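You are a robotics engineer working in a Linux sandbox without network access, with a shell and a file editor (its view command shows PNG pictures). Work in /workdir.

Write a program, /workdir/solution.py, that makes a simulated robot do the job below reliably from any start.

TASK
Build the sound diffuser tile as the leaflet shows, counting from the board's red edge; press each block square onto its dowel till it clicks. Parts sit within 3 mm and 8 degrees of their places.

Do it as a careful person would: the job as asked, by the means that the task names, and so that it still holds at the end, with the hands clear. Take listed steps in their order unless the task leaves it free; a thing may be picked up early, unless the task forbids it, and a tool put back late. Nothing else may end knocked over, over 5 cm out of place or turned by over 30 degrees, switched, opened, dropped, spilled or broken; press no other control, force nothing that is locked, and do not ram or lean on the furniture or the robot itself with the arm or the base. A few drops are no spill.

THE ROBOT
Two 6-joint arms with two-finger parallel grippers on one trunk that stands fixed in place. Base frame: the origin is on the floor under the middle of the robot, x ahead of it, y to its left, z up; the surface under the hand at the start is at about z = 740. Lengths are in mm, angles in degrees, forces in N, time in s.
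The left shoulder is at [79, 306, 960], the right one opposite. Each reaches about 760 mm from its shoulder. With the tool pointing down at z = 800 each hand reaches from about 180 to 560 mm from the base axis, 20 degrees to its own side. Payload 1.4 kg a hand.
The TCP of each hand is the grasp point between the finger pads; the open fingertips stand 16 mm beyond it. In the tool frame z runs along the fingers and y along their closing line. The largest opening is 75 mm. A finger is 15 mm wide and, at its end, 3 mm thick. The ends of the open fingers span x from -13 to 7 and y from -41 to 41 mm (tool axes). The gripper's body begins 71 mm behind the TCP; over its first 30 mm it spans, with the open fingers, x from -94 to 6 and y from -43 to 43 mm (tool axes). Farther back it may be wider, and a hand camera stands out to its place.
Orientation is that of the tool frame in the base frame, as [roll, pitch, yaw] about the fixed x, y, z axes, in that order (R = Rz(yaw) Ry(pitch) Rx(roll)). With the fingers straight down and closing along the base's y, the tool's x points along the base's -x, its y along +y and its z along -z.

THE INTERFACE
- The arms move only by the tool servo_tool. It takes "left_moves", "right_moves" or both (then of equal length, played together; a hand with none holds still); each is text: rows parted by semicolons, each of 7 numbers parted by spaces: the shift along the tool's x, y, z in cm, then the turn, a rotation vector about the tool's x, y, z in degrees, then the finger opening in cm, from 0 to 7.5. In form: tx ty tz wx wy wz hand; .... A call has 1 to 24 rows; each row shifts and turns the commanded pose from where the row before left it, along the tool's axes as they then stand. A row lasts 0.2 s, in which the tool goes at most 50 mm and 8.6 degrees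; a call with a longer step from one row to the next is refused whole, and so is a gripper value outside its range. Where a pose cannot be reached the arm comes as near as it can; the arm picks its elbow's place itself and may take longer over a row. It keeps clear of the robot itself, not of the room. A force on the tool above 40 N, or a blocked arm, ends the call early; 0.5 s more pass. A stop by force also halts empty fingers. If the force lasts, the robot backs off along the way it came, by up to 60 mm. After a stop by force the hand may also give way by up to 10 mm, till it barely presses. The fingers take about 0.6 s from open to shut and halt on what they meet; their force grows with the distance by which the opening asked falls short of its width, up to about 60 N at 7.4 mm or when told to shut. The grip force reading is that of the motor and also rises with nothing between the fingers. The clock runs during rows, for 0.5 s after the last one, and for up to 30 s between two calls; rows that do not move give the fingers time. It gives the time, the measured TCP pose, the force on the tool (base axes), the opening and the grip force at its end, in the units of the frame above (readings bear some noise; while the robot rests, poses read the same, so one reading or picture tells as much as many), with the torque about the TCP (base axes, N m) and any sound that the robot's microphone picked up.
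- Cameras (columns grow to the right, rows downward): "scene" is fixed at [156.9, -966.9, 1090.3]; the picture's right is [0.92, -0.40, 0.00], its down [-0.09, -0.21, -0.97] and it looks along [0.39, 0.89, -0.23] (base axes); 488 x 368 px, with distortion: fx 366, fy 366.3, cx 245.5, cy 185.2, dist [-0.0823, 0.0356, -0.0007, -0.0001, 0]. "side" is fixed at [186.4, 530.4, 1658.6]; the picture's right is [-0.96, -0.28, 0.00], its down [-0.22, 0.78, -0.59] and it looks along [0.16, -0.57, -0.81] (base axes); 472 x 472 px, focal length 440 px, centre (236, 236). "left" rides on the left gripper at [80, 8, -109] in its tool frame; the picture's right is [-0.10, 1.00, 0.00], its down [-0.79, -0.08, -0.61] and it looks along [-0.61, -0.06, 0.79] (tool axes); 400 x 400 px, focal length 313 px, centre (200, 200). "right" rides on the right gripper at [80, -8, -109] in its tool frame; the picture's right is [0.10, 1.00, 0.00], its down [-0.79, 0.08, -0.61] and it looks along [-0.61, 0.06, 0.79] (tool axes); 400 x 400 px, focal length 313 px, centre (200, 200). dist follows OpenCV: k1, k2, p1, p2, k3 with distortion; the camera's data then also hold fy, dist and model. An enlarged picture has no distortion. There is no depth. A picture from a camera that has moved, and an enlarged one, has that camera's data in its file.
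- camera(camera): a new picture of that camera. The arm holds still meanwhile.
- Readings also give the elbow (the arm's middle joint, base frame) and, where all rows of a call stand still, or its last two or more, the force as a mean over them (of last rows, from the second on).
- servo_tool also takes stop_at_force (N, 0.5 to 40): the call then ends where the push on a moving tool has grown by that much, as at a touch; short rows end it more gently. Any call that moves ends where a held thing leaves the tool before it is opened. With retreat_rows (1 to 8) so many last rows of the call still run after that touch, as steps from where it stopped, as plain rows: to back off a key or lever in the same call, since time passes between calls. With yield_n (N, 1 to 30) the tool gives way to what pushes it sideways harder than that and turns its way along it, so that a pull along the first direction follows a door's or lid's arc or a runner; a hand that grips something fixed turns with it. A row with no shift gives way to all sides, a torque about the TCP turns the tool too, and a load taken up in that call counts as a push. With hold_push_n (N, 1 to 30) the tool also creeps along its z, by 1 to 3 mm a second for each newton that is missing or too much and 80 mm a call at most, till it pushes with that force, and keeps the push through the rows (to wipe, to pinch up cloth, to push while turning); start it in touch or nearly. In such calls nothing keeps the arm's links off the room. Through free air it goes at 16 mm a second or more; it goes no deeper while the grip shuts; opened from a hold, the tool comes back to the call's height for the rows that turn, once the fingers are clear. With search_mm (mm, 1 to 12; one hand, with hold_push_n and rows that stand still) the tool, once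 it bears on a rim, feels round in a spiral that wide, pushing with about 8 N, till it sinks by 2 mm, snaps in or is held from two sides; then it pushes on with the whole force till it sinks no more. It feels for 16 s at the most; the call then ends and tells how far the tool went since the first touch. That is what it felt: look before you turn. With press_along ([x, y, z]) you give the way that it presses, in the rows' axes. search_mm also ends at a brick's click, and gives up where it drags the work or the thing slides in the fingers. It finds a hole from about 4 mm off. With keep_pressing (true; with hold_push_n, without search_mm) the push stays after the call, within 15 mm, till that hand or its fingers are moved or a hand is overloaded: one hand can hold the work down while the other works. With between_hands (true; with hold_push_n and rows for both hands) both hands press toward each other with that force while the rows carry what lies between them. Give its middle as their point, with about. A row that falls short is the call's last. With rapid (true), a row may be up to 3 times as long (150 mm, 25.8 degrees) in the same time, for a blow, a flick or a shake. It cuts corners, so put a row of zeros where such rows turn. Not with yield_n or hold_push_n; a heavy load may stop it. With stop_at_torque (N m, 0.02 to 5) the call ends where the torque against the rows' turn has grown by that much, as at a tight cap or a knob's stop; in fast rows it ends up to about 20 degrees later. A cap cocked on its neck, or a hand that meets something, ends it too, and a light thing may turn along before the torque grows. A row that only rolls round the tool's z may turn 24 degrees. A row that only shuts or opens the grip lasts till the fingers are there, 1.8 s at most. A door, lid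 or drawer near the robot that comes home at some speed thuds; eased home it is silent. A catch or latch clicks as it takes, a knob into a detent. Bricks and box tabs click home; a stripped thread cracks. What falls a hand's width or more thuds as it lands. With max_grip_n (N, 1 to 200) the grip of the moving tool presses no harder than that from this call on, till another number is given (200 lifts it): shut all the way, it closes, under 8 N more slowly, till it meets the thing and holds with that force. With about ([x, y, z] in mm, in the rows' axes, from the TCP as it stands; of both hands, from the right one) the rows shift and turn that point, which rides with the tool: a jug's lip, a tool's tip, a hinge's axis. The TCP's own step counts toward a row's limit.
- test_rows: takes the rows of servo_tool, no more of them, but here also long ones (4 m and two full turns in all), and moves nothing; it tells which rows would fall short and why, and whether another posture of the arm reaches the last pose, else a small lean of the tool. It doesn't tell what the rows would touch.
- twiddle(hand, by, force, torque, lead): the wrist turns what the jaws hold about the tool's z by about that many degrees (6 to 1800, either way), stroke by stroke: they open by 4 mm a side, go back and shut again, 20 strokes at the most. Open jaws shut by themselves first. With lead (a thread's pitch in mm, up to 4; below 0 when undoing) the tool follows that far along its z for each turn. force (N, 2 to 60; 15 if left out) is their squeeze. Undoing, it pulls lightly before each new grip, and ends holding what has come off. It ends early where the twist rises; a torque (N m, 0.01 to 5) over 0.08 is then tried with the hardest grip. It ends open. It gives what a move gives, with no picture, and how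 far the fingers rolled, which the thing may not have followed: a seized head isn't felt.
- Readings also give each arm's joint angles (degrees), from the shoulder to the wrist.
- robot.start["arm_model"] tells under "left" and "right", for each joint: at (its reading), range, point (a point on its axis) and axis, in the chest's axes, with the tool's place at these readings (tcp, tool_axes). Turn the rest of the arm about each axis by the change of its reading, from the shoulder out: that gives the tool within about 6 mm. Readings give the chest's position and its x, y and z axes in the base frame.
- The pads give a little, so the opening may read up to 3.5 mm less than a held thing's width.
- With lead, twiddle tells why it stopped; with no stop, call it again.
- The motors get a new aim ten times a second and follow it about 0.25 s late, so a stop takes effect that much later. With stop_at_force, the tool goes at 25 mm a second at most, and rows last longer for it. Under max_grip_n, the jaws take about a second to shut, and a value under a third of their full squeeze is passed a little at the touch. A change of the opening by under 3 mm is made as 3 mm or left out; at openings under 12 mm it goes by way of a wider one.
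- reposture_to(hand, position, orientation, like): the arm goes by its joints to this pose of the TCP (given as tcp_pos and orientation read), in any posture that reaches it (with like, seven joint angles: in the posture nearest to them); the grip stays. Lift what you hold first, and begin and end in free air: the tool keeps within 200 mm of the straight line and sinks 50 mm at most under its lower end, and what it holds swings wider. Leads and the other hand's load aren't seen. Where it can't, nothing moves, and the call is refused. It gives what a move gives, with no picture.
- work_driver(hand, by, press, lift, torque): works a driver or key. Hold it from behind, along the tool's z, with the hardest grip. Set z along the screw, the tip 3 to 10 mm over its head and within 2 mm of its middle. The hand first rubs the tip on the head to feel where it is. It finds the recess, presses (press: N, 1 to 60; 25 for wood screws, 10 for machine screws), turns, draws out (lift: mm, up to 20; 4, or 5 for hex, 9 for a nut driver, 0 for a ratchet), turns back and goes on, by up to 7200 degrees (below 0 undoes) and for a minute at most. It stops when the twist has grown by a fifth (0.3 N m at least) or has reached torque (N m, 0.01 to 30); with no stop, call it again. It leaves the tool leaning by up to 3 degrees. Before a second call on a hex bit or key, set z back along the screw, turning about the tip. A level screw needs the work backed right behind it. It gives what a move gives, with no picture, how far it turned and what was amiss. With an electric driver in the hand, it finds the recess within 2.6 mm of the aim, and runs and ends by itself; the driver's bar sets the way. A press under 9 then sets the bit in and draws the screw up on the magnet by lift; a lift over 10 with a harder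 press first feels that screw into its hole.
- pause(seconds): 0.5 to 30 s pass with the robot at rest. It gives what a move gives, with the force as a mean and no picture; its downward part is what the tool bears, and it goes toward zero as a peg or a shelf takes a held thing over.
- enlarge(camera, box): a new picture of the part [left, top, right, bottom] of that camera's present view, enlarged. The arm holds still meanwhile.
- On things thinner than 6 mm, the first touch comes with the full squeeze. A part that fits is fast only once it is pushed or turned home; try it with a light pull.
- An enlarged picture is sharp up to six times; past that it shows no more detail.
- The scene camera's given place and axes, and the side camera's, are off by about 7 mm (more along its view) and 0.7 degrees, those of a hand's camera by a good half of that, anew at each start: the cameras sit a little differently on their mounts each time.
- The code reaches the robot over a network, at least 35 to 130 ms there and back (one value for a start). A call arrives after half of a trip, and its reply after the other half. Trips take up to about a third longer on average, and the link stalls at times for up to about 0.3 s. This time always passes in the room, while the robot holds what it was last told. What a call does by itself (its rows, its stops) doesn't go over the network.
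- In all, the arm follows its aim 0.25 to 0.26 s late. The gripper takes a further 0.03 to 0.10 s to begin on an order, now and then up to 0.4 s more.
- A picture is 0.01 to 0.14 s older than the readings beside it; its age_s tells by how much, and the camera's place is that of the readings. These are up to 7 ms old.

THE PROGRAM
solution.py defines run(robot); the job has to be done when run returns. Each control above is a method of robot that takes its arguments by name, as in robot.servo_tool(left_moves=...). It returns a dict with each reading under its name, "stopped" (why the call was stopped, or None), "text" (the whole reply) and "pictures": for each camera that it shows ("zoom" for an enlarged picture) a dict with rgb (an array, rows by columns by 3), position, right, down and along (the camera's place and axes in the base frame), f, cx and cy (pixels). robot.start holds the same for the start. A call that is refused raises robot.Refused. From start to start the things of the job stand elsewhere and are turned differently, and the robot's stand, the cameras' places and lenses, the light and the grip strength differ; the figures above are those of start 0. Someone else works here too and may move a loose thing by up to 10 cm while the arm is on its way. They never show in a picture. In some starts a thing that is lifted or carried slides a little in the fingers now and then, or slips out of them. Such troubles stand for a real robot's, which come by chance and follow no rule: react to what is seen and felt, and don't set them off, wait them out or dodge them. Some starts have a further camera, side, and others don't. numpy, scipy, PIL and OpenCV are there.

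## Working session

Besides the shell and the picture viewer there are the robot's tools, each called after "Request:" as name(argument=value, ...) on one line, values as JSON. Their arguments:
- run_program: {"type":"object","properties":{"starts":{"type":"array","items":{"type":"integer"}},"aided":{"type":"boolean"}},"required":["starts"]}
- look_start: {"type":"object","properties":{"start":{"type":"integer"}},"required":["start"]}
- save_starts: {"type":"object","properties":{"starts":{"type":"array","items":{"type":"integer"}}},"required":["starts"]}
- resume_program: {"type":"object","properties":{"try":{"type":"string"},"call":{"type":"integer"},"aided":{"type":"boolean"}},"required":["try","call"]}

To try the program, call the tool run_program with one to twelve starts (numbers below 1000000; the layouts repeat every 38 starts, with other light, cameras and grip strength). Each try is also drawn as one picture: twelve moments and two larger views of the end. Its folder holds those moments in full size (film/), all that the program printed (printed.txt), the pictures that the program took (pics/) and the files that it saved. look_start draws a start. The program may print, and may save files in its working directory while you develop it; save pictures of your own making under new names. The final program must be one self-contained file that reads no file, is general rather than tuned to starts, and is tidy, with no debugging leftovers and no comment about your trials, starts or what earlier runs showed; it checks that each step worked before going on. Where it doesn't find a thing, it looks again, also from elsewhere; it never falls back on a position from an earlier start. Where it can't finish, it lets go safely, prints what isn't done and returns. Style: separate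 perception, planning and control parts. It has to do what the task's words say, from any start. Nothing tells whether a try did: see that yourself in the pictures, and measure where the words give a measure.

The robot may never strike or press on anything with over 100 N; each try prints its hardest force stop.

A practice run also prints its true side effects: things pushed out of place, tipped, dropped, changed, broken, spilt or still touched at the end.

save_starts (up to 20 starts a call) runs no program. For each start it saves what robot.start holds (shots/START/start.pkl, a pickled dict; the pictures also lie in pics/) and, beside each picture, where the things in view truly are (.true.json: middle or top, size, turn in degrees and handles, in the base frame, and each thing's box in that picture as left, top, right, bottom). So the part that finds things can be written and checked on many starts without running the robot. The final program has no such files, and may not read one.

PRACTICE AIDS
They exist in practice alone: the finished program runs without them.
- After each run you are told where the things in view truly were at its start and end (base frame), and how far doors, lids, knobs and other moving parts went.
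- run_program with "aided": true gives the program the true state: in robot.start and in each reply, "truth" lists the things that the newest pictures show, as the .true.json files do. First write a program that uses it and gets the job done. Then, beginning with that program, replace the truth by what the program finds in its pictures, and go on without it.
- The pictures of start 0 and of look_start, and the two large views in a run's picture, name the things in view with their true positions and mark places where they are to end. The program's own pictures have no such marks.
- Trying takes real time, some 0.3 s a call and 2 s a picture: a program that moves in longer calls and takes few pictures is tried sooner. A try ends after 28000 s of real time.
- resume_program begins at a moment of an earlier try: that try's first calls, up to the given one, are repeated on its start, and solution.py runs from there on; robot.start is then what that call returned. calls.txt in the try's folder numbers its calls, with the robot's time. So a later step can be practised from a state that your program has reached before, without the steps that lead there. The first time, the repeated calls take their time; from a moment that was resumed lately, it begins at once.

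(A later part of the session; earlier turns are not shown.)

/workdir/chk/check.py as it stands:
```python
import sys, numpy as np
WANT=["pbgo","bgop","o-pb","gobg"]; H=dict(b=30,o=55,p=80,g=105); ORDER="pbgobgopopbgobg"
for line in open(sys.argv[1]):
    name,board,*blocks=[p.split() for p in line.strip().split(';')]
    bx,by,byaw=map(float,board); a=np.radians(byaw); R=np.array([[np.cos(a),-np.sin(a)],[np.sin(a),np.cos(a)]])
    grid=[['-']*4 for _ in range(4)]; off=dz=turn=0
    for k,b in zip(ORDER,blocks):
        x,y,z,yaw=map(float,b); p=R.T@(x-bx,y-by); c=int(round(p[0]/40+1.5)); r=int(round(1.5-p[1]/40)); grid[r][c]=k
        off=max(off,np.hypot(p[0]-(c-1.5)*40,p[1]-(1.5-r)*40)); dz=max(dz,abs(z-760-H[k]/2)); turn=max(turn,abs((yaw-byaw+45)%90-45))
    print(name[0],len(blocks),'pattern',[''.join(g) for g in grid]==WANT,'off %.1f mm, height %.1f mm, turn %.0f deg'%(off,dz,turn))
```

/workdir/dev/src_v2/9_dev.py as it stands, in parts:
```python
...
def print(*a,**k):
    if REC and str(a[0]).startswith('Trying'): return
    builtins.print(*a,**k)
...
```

View /workdir/view/a.png

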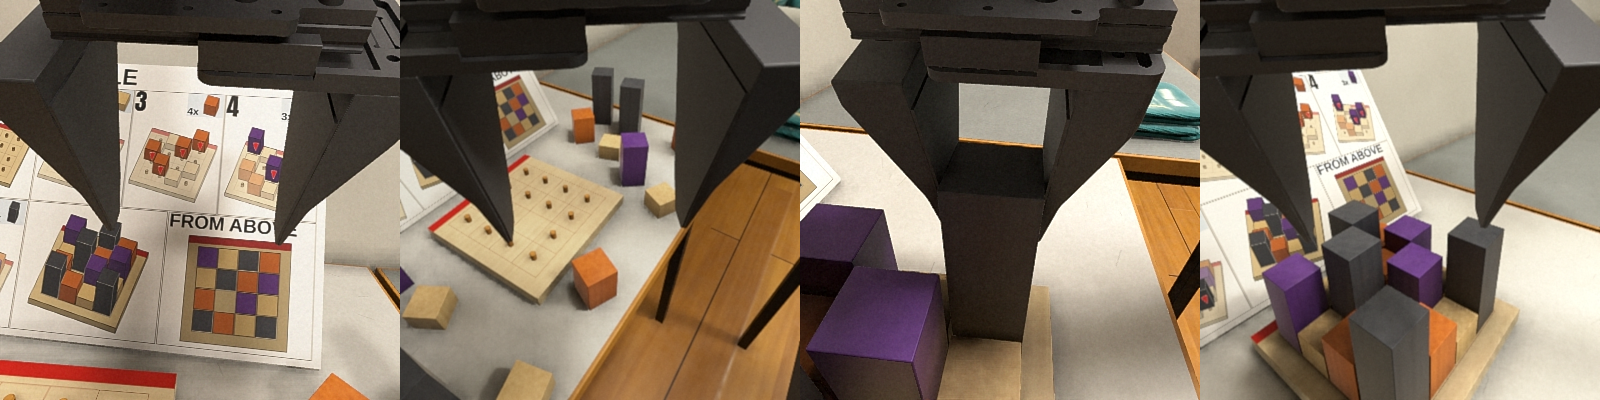

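Request:
run_program(starts=[910002,910005,910008,910011,910014,910017,910020,910023,910026,910029,910032,910035], aided=false)

```text
start 910002: the program ran to its end; ended at 933 s after 492 calls; force stops 0; side effects: none; picture: runs/043_start910002/film.png
truly, at the start (base frame, mm): dowel board middle [365.0, -24.0, 756.0], turned -91.0 degrees; purple block middle [356.0, 190.0, 780.0], turned -159.0 degrees; beige block middle [212.0, 53.0, 755.0], turned 27.0 degrees; grey block middle [440.0, -234.0, 792.0], turned 40.0 degrees; orange block middle [346.0, -191.0, 767.0], turned -157.0 degrees; beige block middle [276.0, -180.0, 755.0], turned 174.0 degrees; grey block middle [481.0, 245.0, 792.0], turned -23.0 degrees; orange block middle [239.0, 246.0, 767.0], turned 106.0 degrees; purple block middle [308.0, -346.0, 780.0], turned -10.0 degrees; orange block middle [451.0, 183.0, 767.0], turned 166.0 degrees; purple block middle [450.0, 120.0, 780.0], turned -95.0 degrees; beige block middle [224.0, -246.0, 755.0], turned 118.0 degrees; grey block middle [493.0, -337.0, 792.0], turned -24.0 degrees; orange block middle [322.0, -280.0, 767.0], turned -45.0 degrees; beige block middle [339.0, 125.0, 755.0], turned -75.0 degrees; grey block middle [375.0, 259.0, 792.0], turned 86.0 degrees
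truly, at the end (base frame, mm): dowel board middle [365.0, -24.0, 756.0], turned -91.0 degrees; purple block middle [344.0, -44.0, 800.0], turned -91.0 degrees; beige block middle [304.0, -43.0, 775.0], turned 88.0 degrees; grey block middle [424.0, -45.0, 813.0], turned 88.0 degrees; orange block middle [424.0, -85.0, 788.0], turned 179.0 degrees; beige block middle [386.0, 35.0, 775.0], turned -92.0 degrees; grey block middle [306.0, 37.0, 813.0], turned -1.0 degrees; orange block middle [346.0, 36.0, 788.0], turned 179.0 degrees; purple block middle [384.0, -85.0, 800.0], turned 89.0 degrees; orange block middle [305.0, -3.0, 788.0], turned 178.0 degrees; purple block middle [426.0, 35.0, 800.0], turned 180.0 degrees; beige block middle [344.0, -84.0, 775.0], turned 178.0 degrees; grey block middle [385.0, -5.0, 813.0], turned -1.0 degrees; orange block middle [384.0, -45.0, 788.0], turned -1.0 degrees; beige block middle [425.0, -5.0, 775.0], turned -92.0 degrees; grey block middle [304.0, -83.0, 813.0], turned -3.0 degrees
The tile is built: every block clicked onto its dowel.

start 910005: the program ran to its end; ended at 1125 s after 583 calls; force stops 0; side effects: none; picture: runs/043_start910005/film.png
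truly, at the start (base frame, mm): dowel board middle [515.0, -120.0, 756.0], turned -82.0 degrees; purple block middle [454.0, 116.0, 780.0], turned -62.0 degrees; beige block middle [359.0, 45.0, 755.0], turned 58.0 degrees; grey block middle [436.0, -292.0, 792.0], turned 100.0 degrees; orange block middle [364.0, -160.0, 767.0], turned 10.0 degrees; beige block middle [513.0, -272.0, 755.0], turned -85.0 degrees; grey block middle [530.0, 114.0, 792.0], turned -113.0 degrees; orange block middle [544.0, 44.0, 767.0], turned 106.0 degrees; purple block middle [610.0, -381.0, 780.0], turned -15.0 degrees; orange block middle [442.0, 182.0, 767.0], turned -68.0 degrees; purple block middle [360.0, 161.0, 780.0], turned 105.0 degrees; beige block middle [378.0, -355.0, 755.0], turned 23.0 degrees; grey block middle [590.0, -311.0, 792.0], turned -28.0 degrees; orange block middle [446.0, -355.0, 767.0], turned -154.0 degrees; beige block middle [601.0, 201.0, 755.0], turned -31.0 degrees; grey block middle [357.0, -44.0, 792.0], turned -109.0 degrees
truly, at the end (base frame, mm): dowel board middle [513.0, -121.0, 756.0], turned -82.0 degrees; purple block middle [565.0, -53.0, 800.0], turned -82.0 degrees; beige block middle [570.0, -93.0, 775.0], turned 8.0 degrees; grey block middle [530.0, -98.0, 813.0], turned 97.0 degrees; orange block middle [581.0, -172.0, 788.0], turned 7.0 degrees; beige block middle [501.0, -183.0, 775.0], turned -173.0 degrees; grey block middle [446.0, -69.0, 813.0], turned -83.0 degrees; orange block middle [485.0, -64.0, 788.0], turned 97.0 degrees; purple block middle [496.0, -143.0, 800.0], turned 8.0 degrees; orange block middle [451.0, -109.0, 788.0], turned -83.0 degrees; purple block middle [541.0, -177.0, 800.0], turned 97.0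 degrees; beige block middle [525.0, -58.0, 775.0], turned 97.0 degrees; grey block middle [462.0, -188.0, 813.0], turned -172.0 degrees; orange block middle [536.0, -138.0, 788.0], turned 8.0 degrees; beige block middle [456.0, -148.0, 775.0], turned 7.0 degrees; grey block middle [575.0, -132.0, 813.0], turned -172.0 degrees
The tile is built: every block clicked onto its dowel.

start 910008: the program ran to its end; ended at 1149 s after 590 calls; force stops 0; side effects: none; picture: runs/043_start910008/film.png
truly, at the start (base frame, mm): dowel board middle [518.0, -135.0, 756.0], turned -91.0 degrees; purple block middle [368.0, -74.0, 780.0], turned 62.0 degrees; beige block middle [620.0, 103.0, 755.0], turned -32.0 degrees; grey block middle [480.0, -365.0, 792.0], turned -96.0 degrees; orange block middle [579.0, -447.0, 767.0], turned -136.0 degrees; beige block middle [512.0, 33.0, 755.0], turned -13.0 degrees; grey block middle [536.0, 112.0, 792.0], turned 81.0 degrees; orange block middle [705.0, 179.0, 767.0], turned -128.0 degrees; purple block middle [421.0, -302.0, 780.0], turned -30.0 degrees; orange block middle [534.0, -303.0, 767.0], turned -24.0 degrees; purple block middle [414.0, 100.0, 780.0], turned -7.0 degrees; beige block middle [610.0, -299.0, 755.0], turned 123.0 degrees; grey block middle [563.0, -363.0, 792.0], turned -89.0 degrees; orange block middle [361.0, -398.0, 767.0], turned -66.0 degrees; beige block middle [369.0, -159.0, 755.0], turned 92.0 degrees; grey block middle [393.0, 39.0, 792.0], turned 174.0 degrees
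truly, at the end (base frame, mm): dowel board middle [518.0, -135.0, 756.0], turned -91.0 degrees; purple block middle [498.0, -155.0, 800.0], turned 89.0 degrees; beige block middle [458.0, -154.0, 775.0], turned 89.0 degrees; grey block middle [459.0, -74.0, 813.0], turned 0.0 degrees; orange block middle [499.0, -75.0, 788.0], turned -90.0 degrees; beige block middle [539.0, -75.0, 775.0], turned 0.0 degrees; grey block middle [458.0, -194.0, 813.0], turned 180.0 degrees; orange block middle [458.0, -114.0, 788.0], turned 89.0 degrees; purple block middle [579.0, -75.0, 800.0], turned 0.0 degrees; orange block middle [538.0, -155.0, 788.0], turned 0.0 degrees; purple block middle [538.0, -195.0, 800.0], turned -1.0 degrees; beige block middle [498.0, -195.0, 775.0], turned 89.0 degrees; grey block middle [538.0, -115.0, 813.0], turned -91.0 degrees; orange block middle [578.0, -195.0, 788.0], turned -91.0 degrees; beige block middle [578.0, -115.0, 775.0], turned -1.0 degrees; grey block middle [578.0, -155.0, 813.0], turned 180.0 degrees
The tile is built: every block clicked onto its dowel.

start 910011: the program ran to its end; ended at 1039 s after 540 calls; force stops 0; side effects: none; picture: runs/043_start910011/film.png
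truly, at the start (base frame, mm): dowel board middle [521.0, 52.0, 756.0], turned -91.0 degrees; purple block middle [631.0, 340.0, 780.0], turned 93.0 degrees; beige block middle [395.0, 242.0, 755.0], turned -75.0 degrees; grey block middle [580.0, -212.0, 792.0], turned -104.0 degrees; orange block middle [528.0, -128.0, 767.0], turned 131.0 degrees; beige block middle [362.0, 144.0, 755.0], turned -154.0 degrees; grey block middle [442.0, 322.0, 792.0], turned 156.0 degrees; orange block middle [353.0, 324.0, 767.0], turned 123.0 degrees; purple block middle [427.0, -137.0, 780.0], turned 97.0 degrees; orange block middle [516.0, 332.0, 767.0], turned 105.0 degrees; purple block middle [602.0, 213.0, 780.0], turned -8.0 degrees; beige block middle [352.0, -3.0, 755.0], turned -25.0 degrees; grey block middle [599.0, -128.0, 792.0], turned -6.0 degrees; orange block middle [480.0, -207.0, 767.0], turned -38.0 degrees; beige block middle [461.0, 226.0, 755.0], turned -3.0 degrees; grey block middle [537.0, 242.0, 792.0], turned -7.0 degrees
truly, at the end (base frame, mm): dowel board middle [519.0, 53.0, 756.0], turned -91.0 degrees; purple block middle [580.0, 113.0, 800.0], turned 89.0 degrees; beige block middle [579.0, 73.0, 775.0], turned -1.0 degrees; grey block middle [458.0, -6.0, 813.0], turned -92.0 degrees; orange block middle [459.0, 74.0, 788.0], turned -91.0 degrees; beige block middle [498.0, -6.0, 775.0], turned 178.0 degrees; grey block middle [539.0, 73.0, 813.0], turned 89.0 degrees; orange block middle [578.0, -7.0, 788.0], turned 89.0 degrees; purple block middle [499.0, 34.0, 800.0], turned 179.0 degrees; orange block middle [500.0, 114.0, 788.0], turned 89.0 degrees; purple block middle [538.0, -7.0, 800.0], turned -2.0 degrees; beige block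 middle [540.0, 113.0, 775.0], turned 179.0 degrees; grey block middle [460.0, 114.0, 813.0], turned 89.0 degrees; orange block middle [539.0, 33.0, 788.0], turned -92.0 degrees; beige block middle [459.0, 34.0, 775.0], turned -91.0 degrees; grey block middle [579.0, 33.0, 813.0], turned -1.0 degrees
The tile is built: every block clicked onto its dowel.

start 910014: the program ran to its end; ended at 1195 s after 580 calls; force stops 0; side effects: none; picture: runs/043_start910014/film.png
truly, at the start (base frame, mm): dowel board middle [469.0, -60.0, 756.0], turned -84.0 degrees; purple block middle [375.0, 97.0, 780.0], turned -33.0 degrees; beige block middle [304.0, 16.0, 755.0], turned 138.0 degrees; grey block middle [340.0, -365.0, 792.0], turned 71.0 degrees; orange block middle [313.0, -199.0, 767.0], turned -124.0 degrees; beige block middle [464.0, -297.0, 755.0], turned -70.0 degrees; grey block middle [396.0, 190.0, 792.0], turned -171.0 degrees; orange block middle [335.0, 168.0, 767.0], turned -100.0 degrees; purple block middle [543.0, -233.0, 780.0], turned 87.0 degrees; orange block middle [489.0, 251.0, 767.0], turned -43.0 degrees; purple block middle [528.0, 169.0, 780.0], turned 0.0 degrees; beige block middle [316.0, -88.0, 755.0], turned -120.0 degrees; grey block middle [418.0, -221.0, 792.0], turned -18.0 degrees; orange block middle [395.0, -292.0, 767.0], turned 116.0 degrees; beige block middle [463.0, 111.0, 755.0], turned -86.0 degrees; grey block middle [718.0, 226.0, 792.0], turned 99.0 degrees
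truly, at the end (base frame, mm): dowel board middle [468.0, -60.0, 756.0], turned -84.0 degrees; purple block middle [450.0, -82.0, 800.0], turned 95.0 degrees; beige block middle [482.0, 1.0, 775.0], turned -174.0 degrees; grey block middle [530.0, -74.0, 813.0], turned -175.0 degrees; orange block middle [534.0, -114.0, 788.0], turned -84.0 degrees; beige block middle [454.0, -122.0, 775.0], turned -85.0 degrees; grey block middle [403.0, -6.0, 813.0], turned -85.0 degrees; orange block middle [490.0, -78.0, 788.0], turned -84.0 degrees; purple block middle [494.0, -118.0, 800.0], turned 95.0 degrees; orange block middle [443.0, -2.0, 788.0], turned 5.0 degrees; purple block middle [522.0, 5.0, 800.0], turned 95.0 degrees; beige block middle [526.0, -35.0, 775.0], turned -174.0 degrees; grey block middle [486.0, -38.0, 813.0], turned -85.0 degrees; orange block middle [407.0, -46.0, 788.0], turned 95.0 degrees; beige block middle [410.0, -86.0, 775.0], turned -85.0 degrees; grey block middle [414.0, -126.0, 813.0], turned -175.0 degrees
Trying again: the block slipped from the right hand.
Trying again: the block slipped from the left hand.
Trying again: the grey block isn't seen clearly under the fingers.
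The tile is built: every block clicked onto its dowel.

start 910017: the program ran to its end; ended at 921 s after 490 calls; force stops 0; side effects: none; picture: runs/043_start910017/film.png
truly, at the start (base frame, mm): dowel board middle [415.0, -40.0, 756.0], turned -90.0 degrees; purple block middle [591.0, 225.0, 780.0], turned 33.0 degrees; beige block middle [251.0, 49.0, 755.0], turned 142.0 degrees; grey block middle [495.0, -348.0, 792.0], turned -58.0 degrees; orange block middle [308.0, -245.0, 767.0], turned -137.0 degrees; beige block middle [295.0, -178.0, 755.0], turned -76.0 degrees; grey block middle [333.0, 108.0, 792.0], turned -93.0 degrees; orange block middle [300.0, 171.0, 767.0], turned 140.0 degrees; purple block middle [659.0, -295.0, 780.0], turned -140.0 degrees; orange block middle [301.0, 249.0, 767.0], turned 18.0 degrees; purple block middle [453.0, 105.0, 780.0], turned 41.0 degrees; beige block middle [255.0, -83.0, 755.0], turned -165.0 degrees; grey block middle [386.0, -301.0, 792.0], turned -148.0 degrees; orange block middle [460.0, -243.0, 767.0], turned -123.0 degrees; beige block middle [472.0, 233.0, 755.0], turned -32.0 degrees; grey block middle [378.0, 205.0, 792.0], turned 175.0 degrees
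truly, at the end (base frame, mm): dowel board middle [415.0, -40.0, 756.0], turned -90.0 degrees; purple block middle [395.0, -60.0, 800.0], turned 90.0 degrees; beige block middle [395.0, -100.0, 775.0], turned -90.0 degrees; grey block middle [435.0, -20.0, 813.0], turned 0.0 degrees; orange block middle [475.0, -100.0, 788.0], turned -90.0 degrees; beige block middle [435.0, 20.0, 775.0], turned -90.0 degrees; grey block middle [355.0, 20.0, 813.0], turned -180.0 degrees; orange block middle [355.0, -20.0, 788.0], turned 90.0 degrees; purple block middle [435.0, -100.0, 800.0], turned -90.0 degrees; orange block middle [395.0, 20.0, 788.0], turned -90.0 degrees; purple block middle [475.0, 20.0, 800.0], turned 0.0 degrees; beige block middle [475.0, -20.0, 775.0], turned 180.0 degrees; grey block middle [475.0, -60.0, 813.0], turned -179.0 degrees; orange block middle [435.0, -60.0, 788.0], turned -90.0 degrees; beige block middle [355.0, -60.0, 775.0], turned -90.0 degrees; grey block middle [355.0, -100.0, 813.0], turned 179.0 degrees
The tile is built: every block clicked onto its dowel.

start 910020: the program ran to its end; ended at 888 s after 484 calls; force stops 0; side effects: none; picture: runs/043_start910020/film.png
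truly, at the start (base frame, mm): dowel board middle [415.0, -40.0, 756.0], turned -90.0 degrees; purple block middle [302.0, 210.0, 780.0], turned 77.0 degrees; beige block middle [247.0, 0.0, 755.0], turned -28.0 degrees; grey block middle [339.0, -226.0, 792.0], turned 98.0 degrees; orange block middle [481.0, -271.0, 767.0], turned -57.0 degrees; beige block middle [468.0, -349.0, 755.0], turned -64.0 degrees; grey block middle [545.0, 197.0, 792.0], turned -9.0 degrees; orange block middle [369.0, 200.0, 767.0], turned -5.0 degrees; purple block middle [374.0, -297.0, 780.0], turned -45.0 degrees; orange block middle [264.0, 94.0, 767.0], turned -74.0 degrees; purple block middle [454.0, 204.0, 780.0], turned 18.0 degrees; beige block middle [339.0, -368.0, 755.0], turned -106.0 degrees; grey block middle [460.0, -204.0, 792.0], turned 175.0 degrees; orange block middle [266.0, -174.0, 767.0], turned -74.0 degrees; beige block middle [380.0, 131.0, 755.0], turned -172.0 degrees; grey block middle [445.0, 280.0, 792.0], turned -44.0 degrees
truly, at the end (base frame, mm): dowel board middle [415.0, -40.0, 756.0], turned -90.0 degrees; purple block middle [475.0, 20.0, 800.0], turned 180.0 degrees; beige block middle [435.0, 20.0, 775.0], turned 0.0 degrees; grey block middle [475.0, -60.0, 813.0], turned -179.0 degrees; orange block middle [435.0, -60.0, 788.0], turned 90.0 degrees; beige block middle [475.0, -20.0, 775.0], turned 90.0 degrees; grey block middle [355.0, -100.0, 813.0], turned -93.0 degrees; orange block middle [395.0, 20.0, 788.0], turned -1.0 degrees; purple block middle [435.0, -100.0, 800.0], turned 0.0 degrees; orange block middle [355.0, -20.0, 788.0], turned -91.0 degrees; purple block middle [395.0, -60.0, 800.0], turned 91.0 degrees;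 beige block middle [395.0, -100.0, 775.0], turned -1.0 degrees; grey block middle [435.0, -20.0, 813.0], turned -180.0 degrees; orange block middle [475.0, -100.0, 788.0], turned -90.0 degrees; beige block middle [355.0, -60.0, 775.0], turned 179.0 degrees; grey block middle [355.0, 20.0, 813.0], turned -90.0 degrees
The tile is built: every block clicked onto its dowel.

start 910023: the program ran to its end; ended at 1073 s after 548 calls; force stops 0; side effects: none; picture: runs/043_start910023/film.png
truly, at the start (base frame, mm): dowel board middle [515.0, -40.0, 756.0], turned -90.0 degrees; purple block middle [493.0, 178.0, 780.0], turned -148.0 degrees; beige block middle [418.0, 275.0, 755.0], turned -53.0 degrees; grey block middle [344.0, -139.0, 792.0], turned -3.0 degrees; orange block middle [572.0, -297.0, 767.0], turned -52.0 degrees; beige block middle [496.0, -283.0, 755.0], turned 153.0 degrees; grey block middle [550.0, 110.0, 792.0], turned -166.0 degrees; orange block middle [415.0, 167.0, 767.0], turned -9.0 degrees; purple block middle [492.0, -198.0, 780.0], turned 153.0 degrees; orange block middle [348.0, 231.0, 767.0], turned 175.0 degrees; purple block middle [606.0, 239.0, 780.0], turned 43.0 degrees; beige block middle [426.0, 106.0, 755.0], turned 173.0 degrees; grey block middle [582.0, -206.0, 792.0], turned 81.0 degrees; orange block middle [370.0, -25.0, 767.0], turned -74.0 degrees; beige block middle [359.0, 58.0, 755.0], turned -41.0 degrees; grey block middle [709.0, 230.0, 792.0], turned -155.0 degrees
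truly, at the end (base frame, mm): dowel board middle [513.0, -41.0, 756.0], turned -90.0 degrees; purple block middle [493.0, -61.0, 800.0], turned -180.0 degrees; beige block middle [453.0, -61.0, 775.0], turned -91.0 degrees; grey block middle [533.0, -21.0, 813.0], turned -1.0 degrees; orange block middle [453.0, -21.0, 788.0], turned 0.0 degrees; beige block middle [493.0, -101.0, 775.0], turned 180.0 degrees; grey block middle [453.0, 19.0, 813.0], turned 90.0 degrees; orange block middle [533.0, -61.0, 788.0], turned -90.0 degrees; purple block middle [533.0, -101.0, 800.0], turned 180.0 degrees; orange block middle [493.0, 19.0, 788.0], turned 180.0 degrees; purple block middle [573.0, 19.0, 800.0], turned 90.0 degrees; beige block middle [573.0, -21.0, 775.0], turned 90.0 degrees; grey block middle [573.0, -61.0, 813.0], turned 91.0 degrees; orange block middle [573.0, -101.0, 788.0], turned -180.0 degrees; beige block middle [533.0, 19.0, 775.0], turned 90.0 degrees; grey block middle [453.0, -101.0, 813.0], turned -90.0 degrees
Trying again: the orange block isn't where it was.
The tile is built: every block clicked onto its dowel.

start 910026: the program ran to its end; ended at 967 s after 528 calls; force stops 0; side effects: none; picture: runs/043_start910026/film.png
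truly, at the start (base frame, mm): dowel board middle [415.0, -40.0, 756.0], turned -90.0 degrees; purple block middle [317.0, 214.0, 780.0], turned -138.0 degrees; beige block middle [337.0, 116.0, 755.0], turned 113.0 degrees; grey block middle [349.0, -205.0, 792.0], turned 112.0 degrees; orange block middle [265.0, -235.0, 767.0], turned 134.0 degrees; beige block middle [325.0, -322.0, 755.0], turned 134.0 degrees; grey block middle [384.0, 232.0, 792.0], turned -92.0 degrees; orange block middle [446.0, 123.0, 767.0], turned -41.0 degrees; purple block middle [244.0, -341.0, 780.0], turned 28.0 degrees; orange block middle [476.0, 235.0, 767.0], turned -4.0 degrees; purple block middle [244.0, -47.0, 780.0], turned 39.0 degrees; beige block middle [483.0, -216.0, 755.0], turned -31.0 degrees; grey block middle [393.0, -270.0, 792.0], turned 109.0 degrees; orange block middle [269.0, 64.0, 767.0], turned -45.0 degrees; beige block middle [265.0, 287.0, 755.0], turned -134.0 degrees; grey block middle [548.0, 212.0, 792.0], turned 139.0 degrees
truly, at the end (base frame, mm): dowel board middle [415.0, -41.0, 756.0], turned -90.0 degrees; purple block middle [395.0, -61.0, 800.0], turned -180.0 degrees; beige block middle [475.0, -21.0, 775.0], turned 90.0 degrees; grey block middle [475.0, -61.0, 813.0], turned 90.0 degrees; orange block middle [435.0, -61.0, 788.0], turned -90.0 degrees; beige block middle [395.0, -101.0, 775.0], turned 180.0 degrees; grey block middle [355.0, -100.0, 813.0], turned 179.0 degrees; orange block middle [395.0, 19.0, 788.0], turned -90.0 degrees; purple block middle [435.0, -101.0, 800.0], turned 90.0 degrees; orange block middle [355.0, -20.0, 788.0], turned 179.0 degrees; purple block middle [475.0, 19.0, 800.0], turned 0.0 degrees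; beige block middle [435.0, 19.0, 775.0], turned 0.0 degrees; grey block middle [435.0, -21.0, 813.0], turned 180.0 degrees; orange block middle [475.0, -101.0, 788.0], turned -90.0 degrees; beige block middle [355.0, -60.0, 775.0], turned -90.0 degrees; grey block middle [355.0, 20.0, 813.0], turned 90.0 degrees
The tile is built: every block clicked onto its dowel.

start 910029: the program ran to its end; ended at 992 s after 500 calls; force stops 0; side effects: none; picture: runs/043_start910029/film.png
truly, at the start (base frame, mm): dowel board middle [415.0, -90.0, 756.0], turned -90.0 degrees; purple block middle [476.0, 165.0, 780.0], turned -171.0 degrees; beige block middle [307.0, 65.0, 755.0], turned -66.0 degrees; grey block middle [267.0, -361.0, 792.0], turned -51.0 degrees; orange block middle [381.0, -365.0, 767.0], turned 148.0 degrees; beige block middle [263.0, -101.0, 755.0], turned -21.0 degrees; grey block middle [342.0, 163.0, 792.0], turned -57.0 degrees; orange block middle [369.0, 98.0, 767.0], turned -180.0 degrees; purple block middle [243.0, -236.0, 780.0], turned 125.0 degrees; orange block middle [238.0, 65.0, 767.0], turned 166.0 degrees; purple block middle [498.0, 73.0, 780.0], turned -83.0 degrees; beige block middle [277.0, -171.0, 755.0], turned -7.0 degrees; grey block middle [490.0, -297.0, 792.0], turned -25.0 degrees; orange block middle [349.0, -280.0, 767.0], turned 45.0 degrees; beige block middle [436.0, 92.0, 755.0], turned -88.0 degrees; grey block middle [555.0, 175.0, 792.0], turned 5.0 degrees
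truly, at the end (base frame, mm): dowel board middle [415.0, -90.0, 756.0], turned -90.0 degrees; purple block middle [475.0, -31.0, 800.0], turned 90.0 degrees; beige block middle [355.0, -110.0, 775.0], turned 90.0 degrees; grey block middle [435.0, -70.0, 813.0], turned 0.0 degrees; orange block middle [435.0, -110.0, 788.0], turned -90.0 degrees; beige block middle [475.0, -71.0, 775.0], turned 0.0 degrees; grey block middle [355.0, -150.0, 813.0], turned 1.0 degrees; orange block middle [395.0, -30.0, 788.0], turned -90.0 degrees; purple block middle [435.0, -150.0, 800.0], turned 179.0 degrees; orange block middle [355.0, -70.0, 788.0], turned 89.0 degrees; purple block middle [395.0, -110.0, 800.0], turned -90.0 degrees; beige block middle [435.0, -30.0, 775.0], turned -1.0 degrees; grey block middle [475.0, -111.0, 813.0], turned -1.0 degrees; orange block middle [475.0, -151.0, 788.0], turned 180.0 degrees; beige block middle [395.0, -150.0, 775.0], turned 0.0 degrees; grey block middle [355.0, -30.0, 813.0], turned -1.0 degrees
The tile is built: every block clicked onto its dowel.

start 910032: the program ran to its end; ended at 992 s after 517 calls; force stops 0; side effects: none; picture: runs/043_start910032/film.png
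truly, at the start (base frame, mm): dowel board middle [472.0, -113.0, 756.0], turned -86.0 degrees; purple block middle [567.0, 182.0, 780.0], turned -85.0 degrees; beige block middle [338.0, 231.0, 755.0], turned -131.0 degrees; grey block middle [353.0, -361.0, 792.0], turned -46.0 degrees; orange block middle [314.0, -291.0, 767.0], turned 70.0 degrees; beige block middle [311.0, -167.0, 755.0], turned -36.0 degrees; grey block middle [438.0, 213.0, 792.0], turned -151.0 degrees; orange block middle [313.0, 155.0, 767.0], turned 55.0 degrees; purple block middle [510.0, -307.0, 780.0], turned 80.0 degrees; orange block middle [653.0, 183.0, 767.0], turned -13.0 degrees; purple block middle [423.0, 51.0, 780.0], turned -61.0 degrees; beige block middle [379.0, 118.0, 755.0], turned -77.0 degrees; grey block middle [676.0, -364.0, 792.0], turned 109.0 degrees; orange block middle [446.0, -303.0, 767.0], turned 8.0 degrees; beige block middle [519.0, 113.0, 755.0], turned -59.0 degrees; grey block middle [328.0, -83.0, 792.0], turned -82.0 degrees
truly, at the end (base frame, mm): dowel board middle [471.0, -113.0, 756.0], turned -85.0 degrees; purple block middle [525.0, -48.0, 800.0], turned 4.0 degrees; beige block middle [456.0, -175.0, 775.0], turned -85.0 degrees; grey block middle [532.0, -128.0, 813.0], turned -85.0 degrees; orange block middle [492.0, -131.0, 788.0], turned 94.0 degrees; beige block middle [486.0, -52.0, 775.0], turned 94.0 degrees; grey block middle [406.0, -58.0, 813.0], turned -176.0 degrees; orange block middle [535.0, -168.0, 788.0], turned 95.0 degrees; purple block middle [496.0, -171.0, 800.0], turned -176.0 degrees; orange block middle [409.0, -98.0, 788.0], turned 5.0 degrees; purple block middle [452.0, -135.0, 800.0], turned 94.0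 degrees; beige block middle [529.0, -88.0, 775.0], turned -85.0 degrees; grey block middle [416.0, -178.0, 813.0], turned -176.0 degrees; orange block middle [446.0, -55.0, 788.0], turned 4.0 degrees; beige block middle [412.0, -138.0, 775.0], turned 4.0 degrees; grey block middle [489.0, -92.0, 813.0], turned -86.0 degrees
The tile is built: every block clicked onto its dowel.

start 910035: the program ran to its end; ended at 986 s after 520 calls; force stops 0; side effects: none; picture: runs/043_start910035/film.png
truly, at the start (base frame, mm): dowel board middle [458.0, -140.0, 756.0], turned 78.0 degrees; purple block middle [520.0, 47.0, 780.0], turned -126.0 degrees; beige block middle [285.0, -137.0, 755.0], turned 178.0 degrees; grey block middle [632.0, -410.0, 792.0], turned 149.0 degrees; orange block middle [318.0, -365.0, 767.0], turned -76.0 degrees; beige block middle [392.0, -402.0, 755.0], turned 5.0 degrees; grey block middle [372.0, 53.0, 792.0], turned 99.0 degrees; orange block middle [366.0, 141.0, 767.0], turned 112.0 degrees; purple block middle [449.0, -311.0, 780.0], turned -48.0 degrees; orange block middle [306.0, 29.0, 767.0], turned -115.0 degrees; purple block middle [434.0, 47.0, 780.0], turned -91.0 degrees; beige block middle [369.0, -297.0, 755.0], turned -91.0 degrees; grey block middle [466.0, -393.0, 792.0], turned -127.0 degrees; orange block middle [314.0, -466.0, 767.0], turned 7.0 degrees; beige block middle [701.0, 145.0, 755.0], turned -121.0 degrees; grey block middle [434.0, 106.0, 792.0], turned 76.0 degrees
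truly, at the end (base frame, mm): dowel board middle [457.0, -140.0, 756.0], turned 78.0 degrees; purple block middle [451.0, -77.0, 800.0], turned -103.0 degrees; beige block middle [520.0, -134.0, 775.0], turned 167.0 degrees; grey block middle [403.0, -108.0, 813.0], turned 167.0 degrees; orange block middle [512.0, -173.0, 788.0], turned -13.0 degrees; beige block middle [425.0, -195.0, 775.0], turned 78.0 degrees; grey block middle [503.0, -212.0, 813.0], turned 167.0 degrees; orange block middle [464.0, -203.0, 788.0], turned 77.0 degrees; purple block middle [481.0, -125.0, 800.0], turned -12.0 degrees; orange block middle [412.0, -69.0, 788.0], turned 167.0 degrees; purple block middle [386.0, -186.0, 800.0], turned -12.0 degrees; beige block middle [490.0, -86.0, 775.0], turned -13.0 degrees; grey block middle [434.0, -156.0, 813.0], turned -102.0 degrees; orange block middle [442.0, -116.0, 788.0], turned -13.0 degrees; beige block middle [395.0, -147.0, 775.0], turned -103.0 degrees; grey block middle [529.0, -95.0, 813.0], turned -102.0 degrees
The tile is built: every block clicked onto its dowel.
```

```bash
cd /workdir/chk && cat > 043.txt <<'E'
910002;365 -24 -91;344 -44 800 -91;304 -43 775 88;424 -45 813 88;424 -85 788 179;386 35 775 -92;306 37 813 -1;346 36 788 179;384 -85 800 89;305 -3 788 178;426 35 800 180;344 -84 775 178;385 -5 813 -1;384 -45 788 -1;425 -5 775 -92;304 -83 813 -3
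910005;513 -121 -82;565 -53 800 -82;570 -93 775 8;530 -98 813 97;581 -172 788 7;501 -183 775 -173;446 -69 813 -83;485 -64 788 97;496 -143 800 8;451 -109 788 -83;541 -177 800 97;525 -58 775 97;462 -188 813 -172;536 -138 788 8;456 -148 775 7;575 -132 813 -172
910008;518 -135 -91;498 -155 800 89;458 -154 775 89;459 -74 813 0;499 -75 788 -90;539 -75 775 0;458 -194 813 180;458 -114 788 89;579 -75 800 0;538 -155 788 0;538 -195 800 -1;498 -195 775 89;538 -115 813 -91;578 -195 788 -91;578 -115 775 -1;578 -155 813 180
910011;519 53 -91;580 113 800 89;579 73 775 -1;458 -6 813 -92;459 74 788 -91;498 -6 775 178;539 73 813 89;578 -7 788 89;499 34 800 179;500 114 788 89;538 -7 800 -2;540 113 775 179;460 114 813 89;539 33 788 -92;459 34 775 -91;579 33 813 -1
910014;468 -60 -84;450 -82 800 95;482 1 775 -174;530 -74 813 -175;534 -114 788 -84;454 -122 775 -85;403 -6 813 -85;490 -78 788 -84;494 -118 800 95;443 -2 788 5;522 5 800 95;526 -35 775 -174;486 -38 813 -85;407 -46 788 95;410 -86 775 -85;414 -126 813 -175
910017;415 -40 -90;395 -60 800 90;395 -100 775 -90;435 -20 813 0;475 -100 788 -90;435 20 775 -90;355 20 813 -180;355 -20 788 90;435 -100 800 -90;395 20 788 -90;475 20 800 0;475 -20 775 180;475 -60 813 -179;435 -60 788 -90;355 -60 775 -90;355 -100 813 179
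910020;415 -40 -90;475 20 800 180;435 20 775 0;475 -60 813 -179;435 -60 788 90;475 -20 775 90;355 -100 813 -93;395 20 788 -1;435 -100 800 0;355 -20 788 -91;395 -60 800 91;395 -100 775 -1;435 -20 813 -180;475 -100 788 -90;355 -60 775 179;355 20 813 -90
910023;513 -41 -90;493 -61 800 -180;453 -61 775 -91;533 -21 813 -1;453 -21 788 0;493 -101 775 180;453 19 813 90;533 -61 788 -90;533 -101 800 180;493 19 788 180;573 19 800 90;573 -21 775 90;573 -61 813 91;573 -101 788 -180;533 19 775 90;453 -101 813 -90
910026;415 -41 -90;395 -61 800 -180;475 -21 775 90;475 -61 813 90;435 -61 788 -90;395 -101 775 180;355 -100 813 179;395 19 788 -90;435 -101 800 90;355 -20 788 179;475 19 800 0;435 19 775 0;435 -21 813 180;475 -101 788 -90;355 -60 775 -90;355 20 813 90
910029;415 -90 -90;475 -31 800 90;355 -110 775 90;435 -70 813 0;435 -110 788 -90;475 -71 775 0;355 -150 813 1;395 -30 788 -90;435 -150 800 179;355 -70 788 89;395 -110 800 -90;435 -30 775 -1;475 -111 813 -1;475 -151 788 180;395 -150 775 0;355 -30 813 -1
910032;471 -113 -85;525 -48 800 4;456 -175 775 -85;532 -128 813 -85;492 -131 788 94;486 -52 775 94;406 -58 813 -176;535 -168 788 95;496 -171 800 -176;409 -98 788 5;452 -135 800 94;529 -88 775 -85;416 -178 813 -176;446 -55 788 4;412 -138 775 4;489 -92 813 -86
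910035;457 -140 78;451 -77 800 -103;520 -134 775 167;403 -108 813 167;512 -173 788 -13;425 -195 775 78;503 -212 813 167;464 -203 788 77;481 -125 800 -12;412 -69 788 167;386 -186 800 -12;490 -86 775 -13;434 -156 813 -102;442 -116 788 -13;395 -147 775 -103;529 -95 813 -102
E
python3 check.py 043.txt; grep -n reposture ../runs/043_start910014/calls.txt; python3 -c "print([920018+(l-920018)%38 for l in (0,3,6,7,10,14,20,23,26,29,32,35)])"
```

```text
910002 15 pattern True off 0.9 mm, height 0.5 mm, turn 2 deg
910005 15 pattern True off 1.2 mm, height 0.5 mm, turn 1 deg
910008 15 pattern True off 1.5 mm, height 0.5 mm, turn 1 deg
910011 15 pattern True off 1.1 mm, height 0.5 mm, turn 1 deg
910014 15 pattern True off 1.2 mm, height 0.5 mm, turn 1 deg
910017 15 pattern True off 0.0 mm, height 0.5 mm, turn 1 deg
910020 15 pattern True off 0.0 mm, height 0.5 mm, turn 3 deg
910023 15 pattern True off 0.0 mm, height 0.5 mm, turn 1 deg
910026 15 pattern True off 1.0 mm, height 0.5 mm, turn 1 deg
910029 15 pattern True off 1.0 mm, height 0.5 mm, turn 1 deg
910032 15 pattern True off 1.1 mm, height 0.5 mm, turn 1 deg
910035 15 pattern True off 1.5 mm, height 0.5 mm, turn 1 deg
1:1 0.8 s reposture_to
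2:2 1.6 s reposture_to
213:213 418.2 s reposture_to
506:506 996.6 s reposture_to
[920018, 920021, 920024, 920025, 920028, 920032, 920038, 920041, 920044, 920047, 920050, 920053]
```

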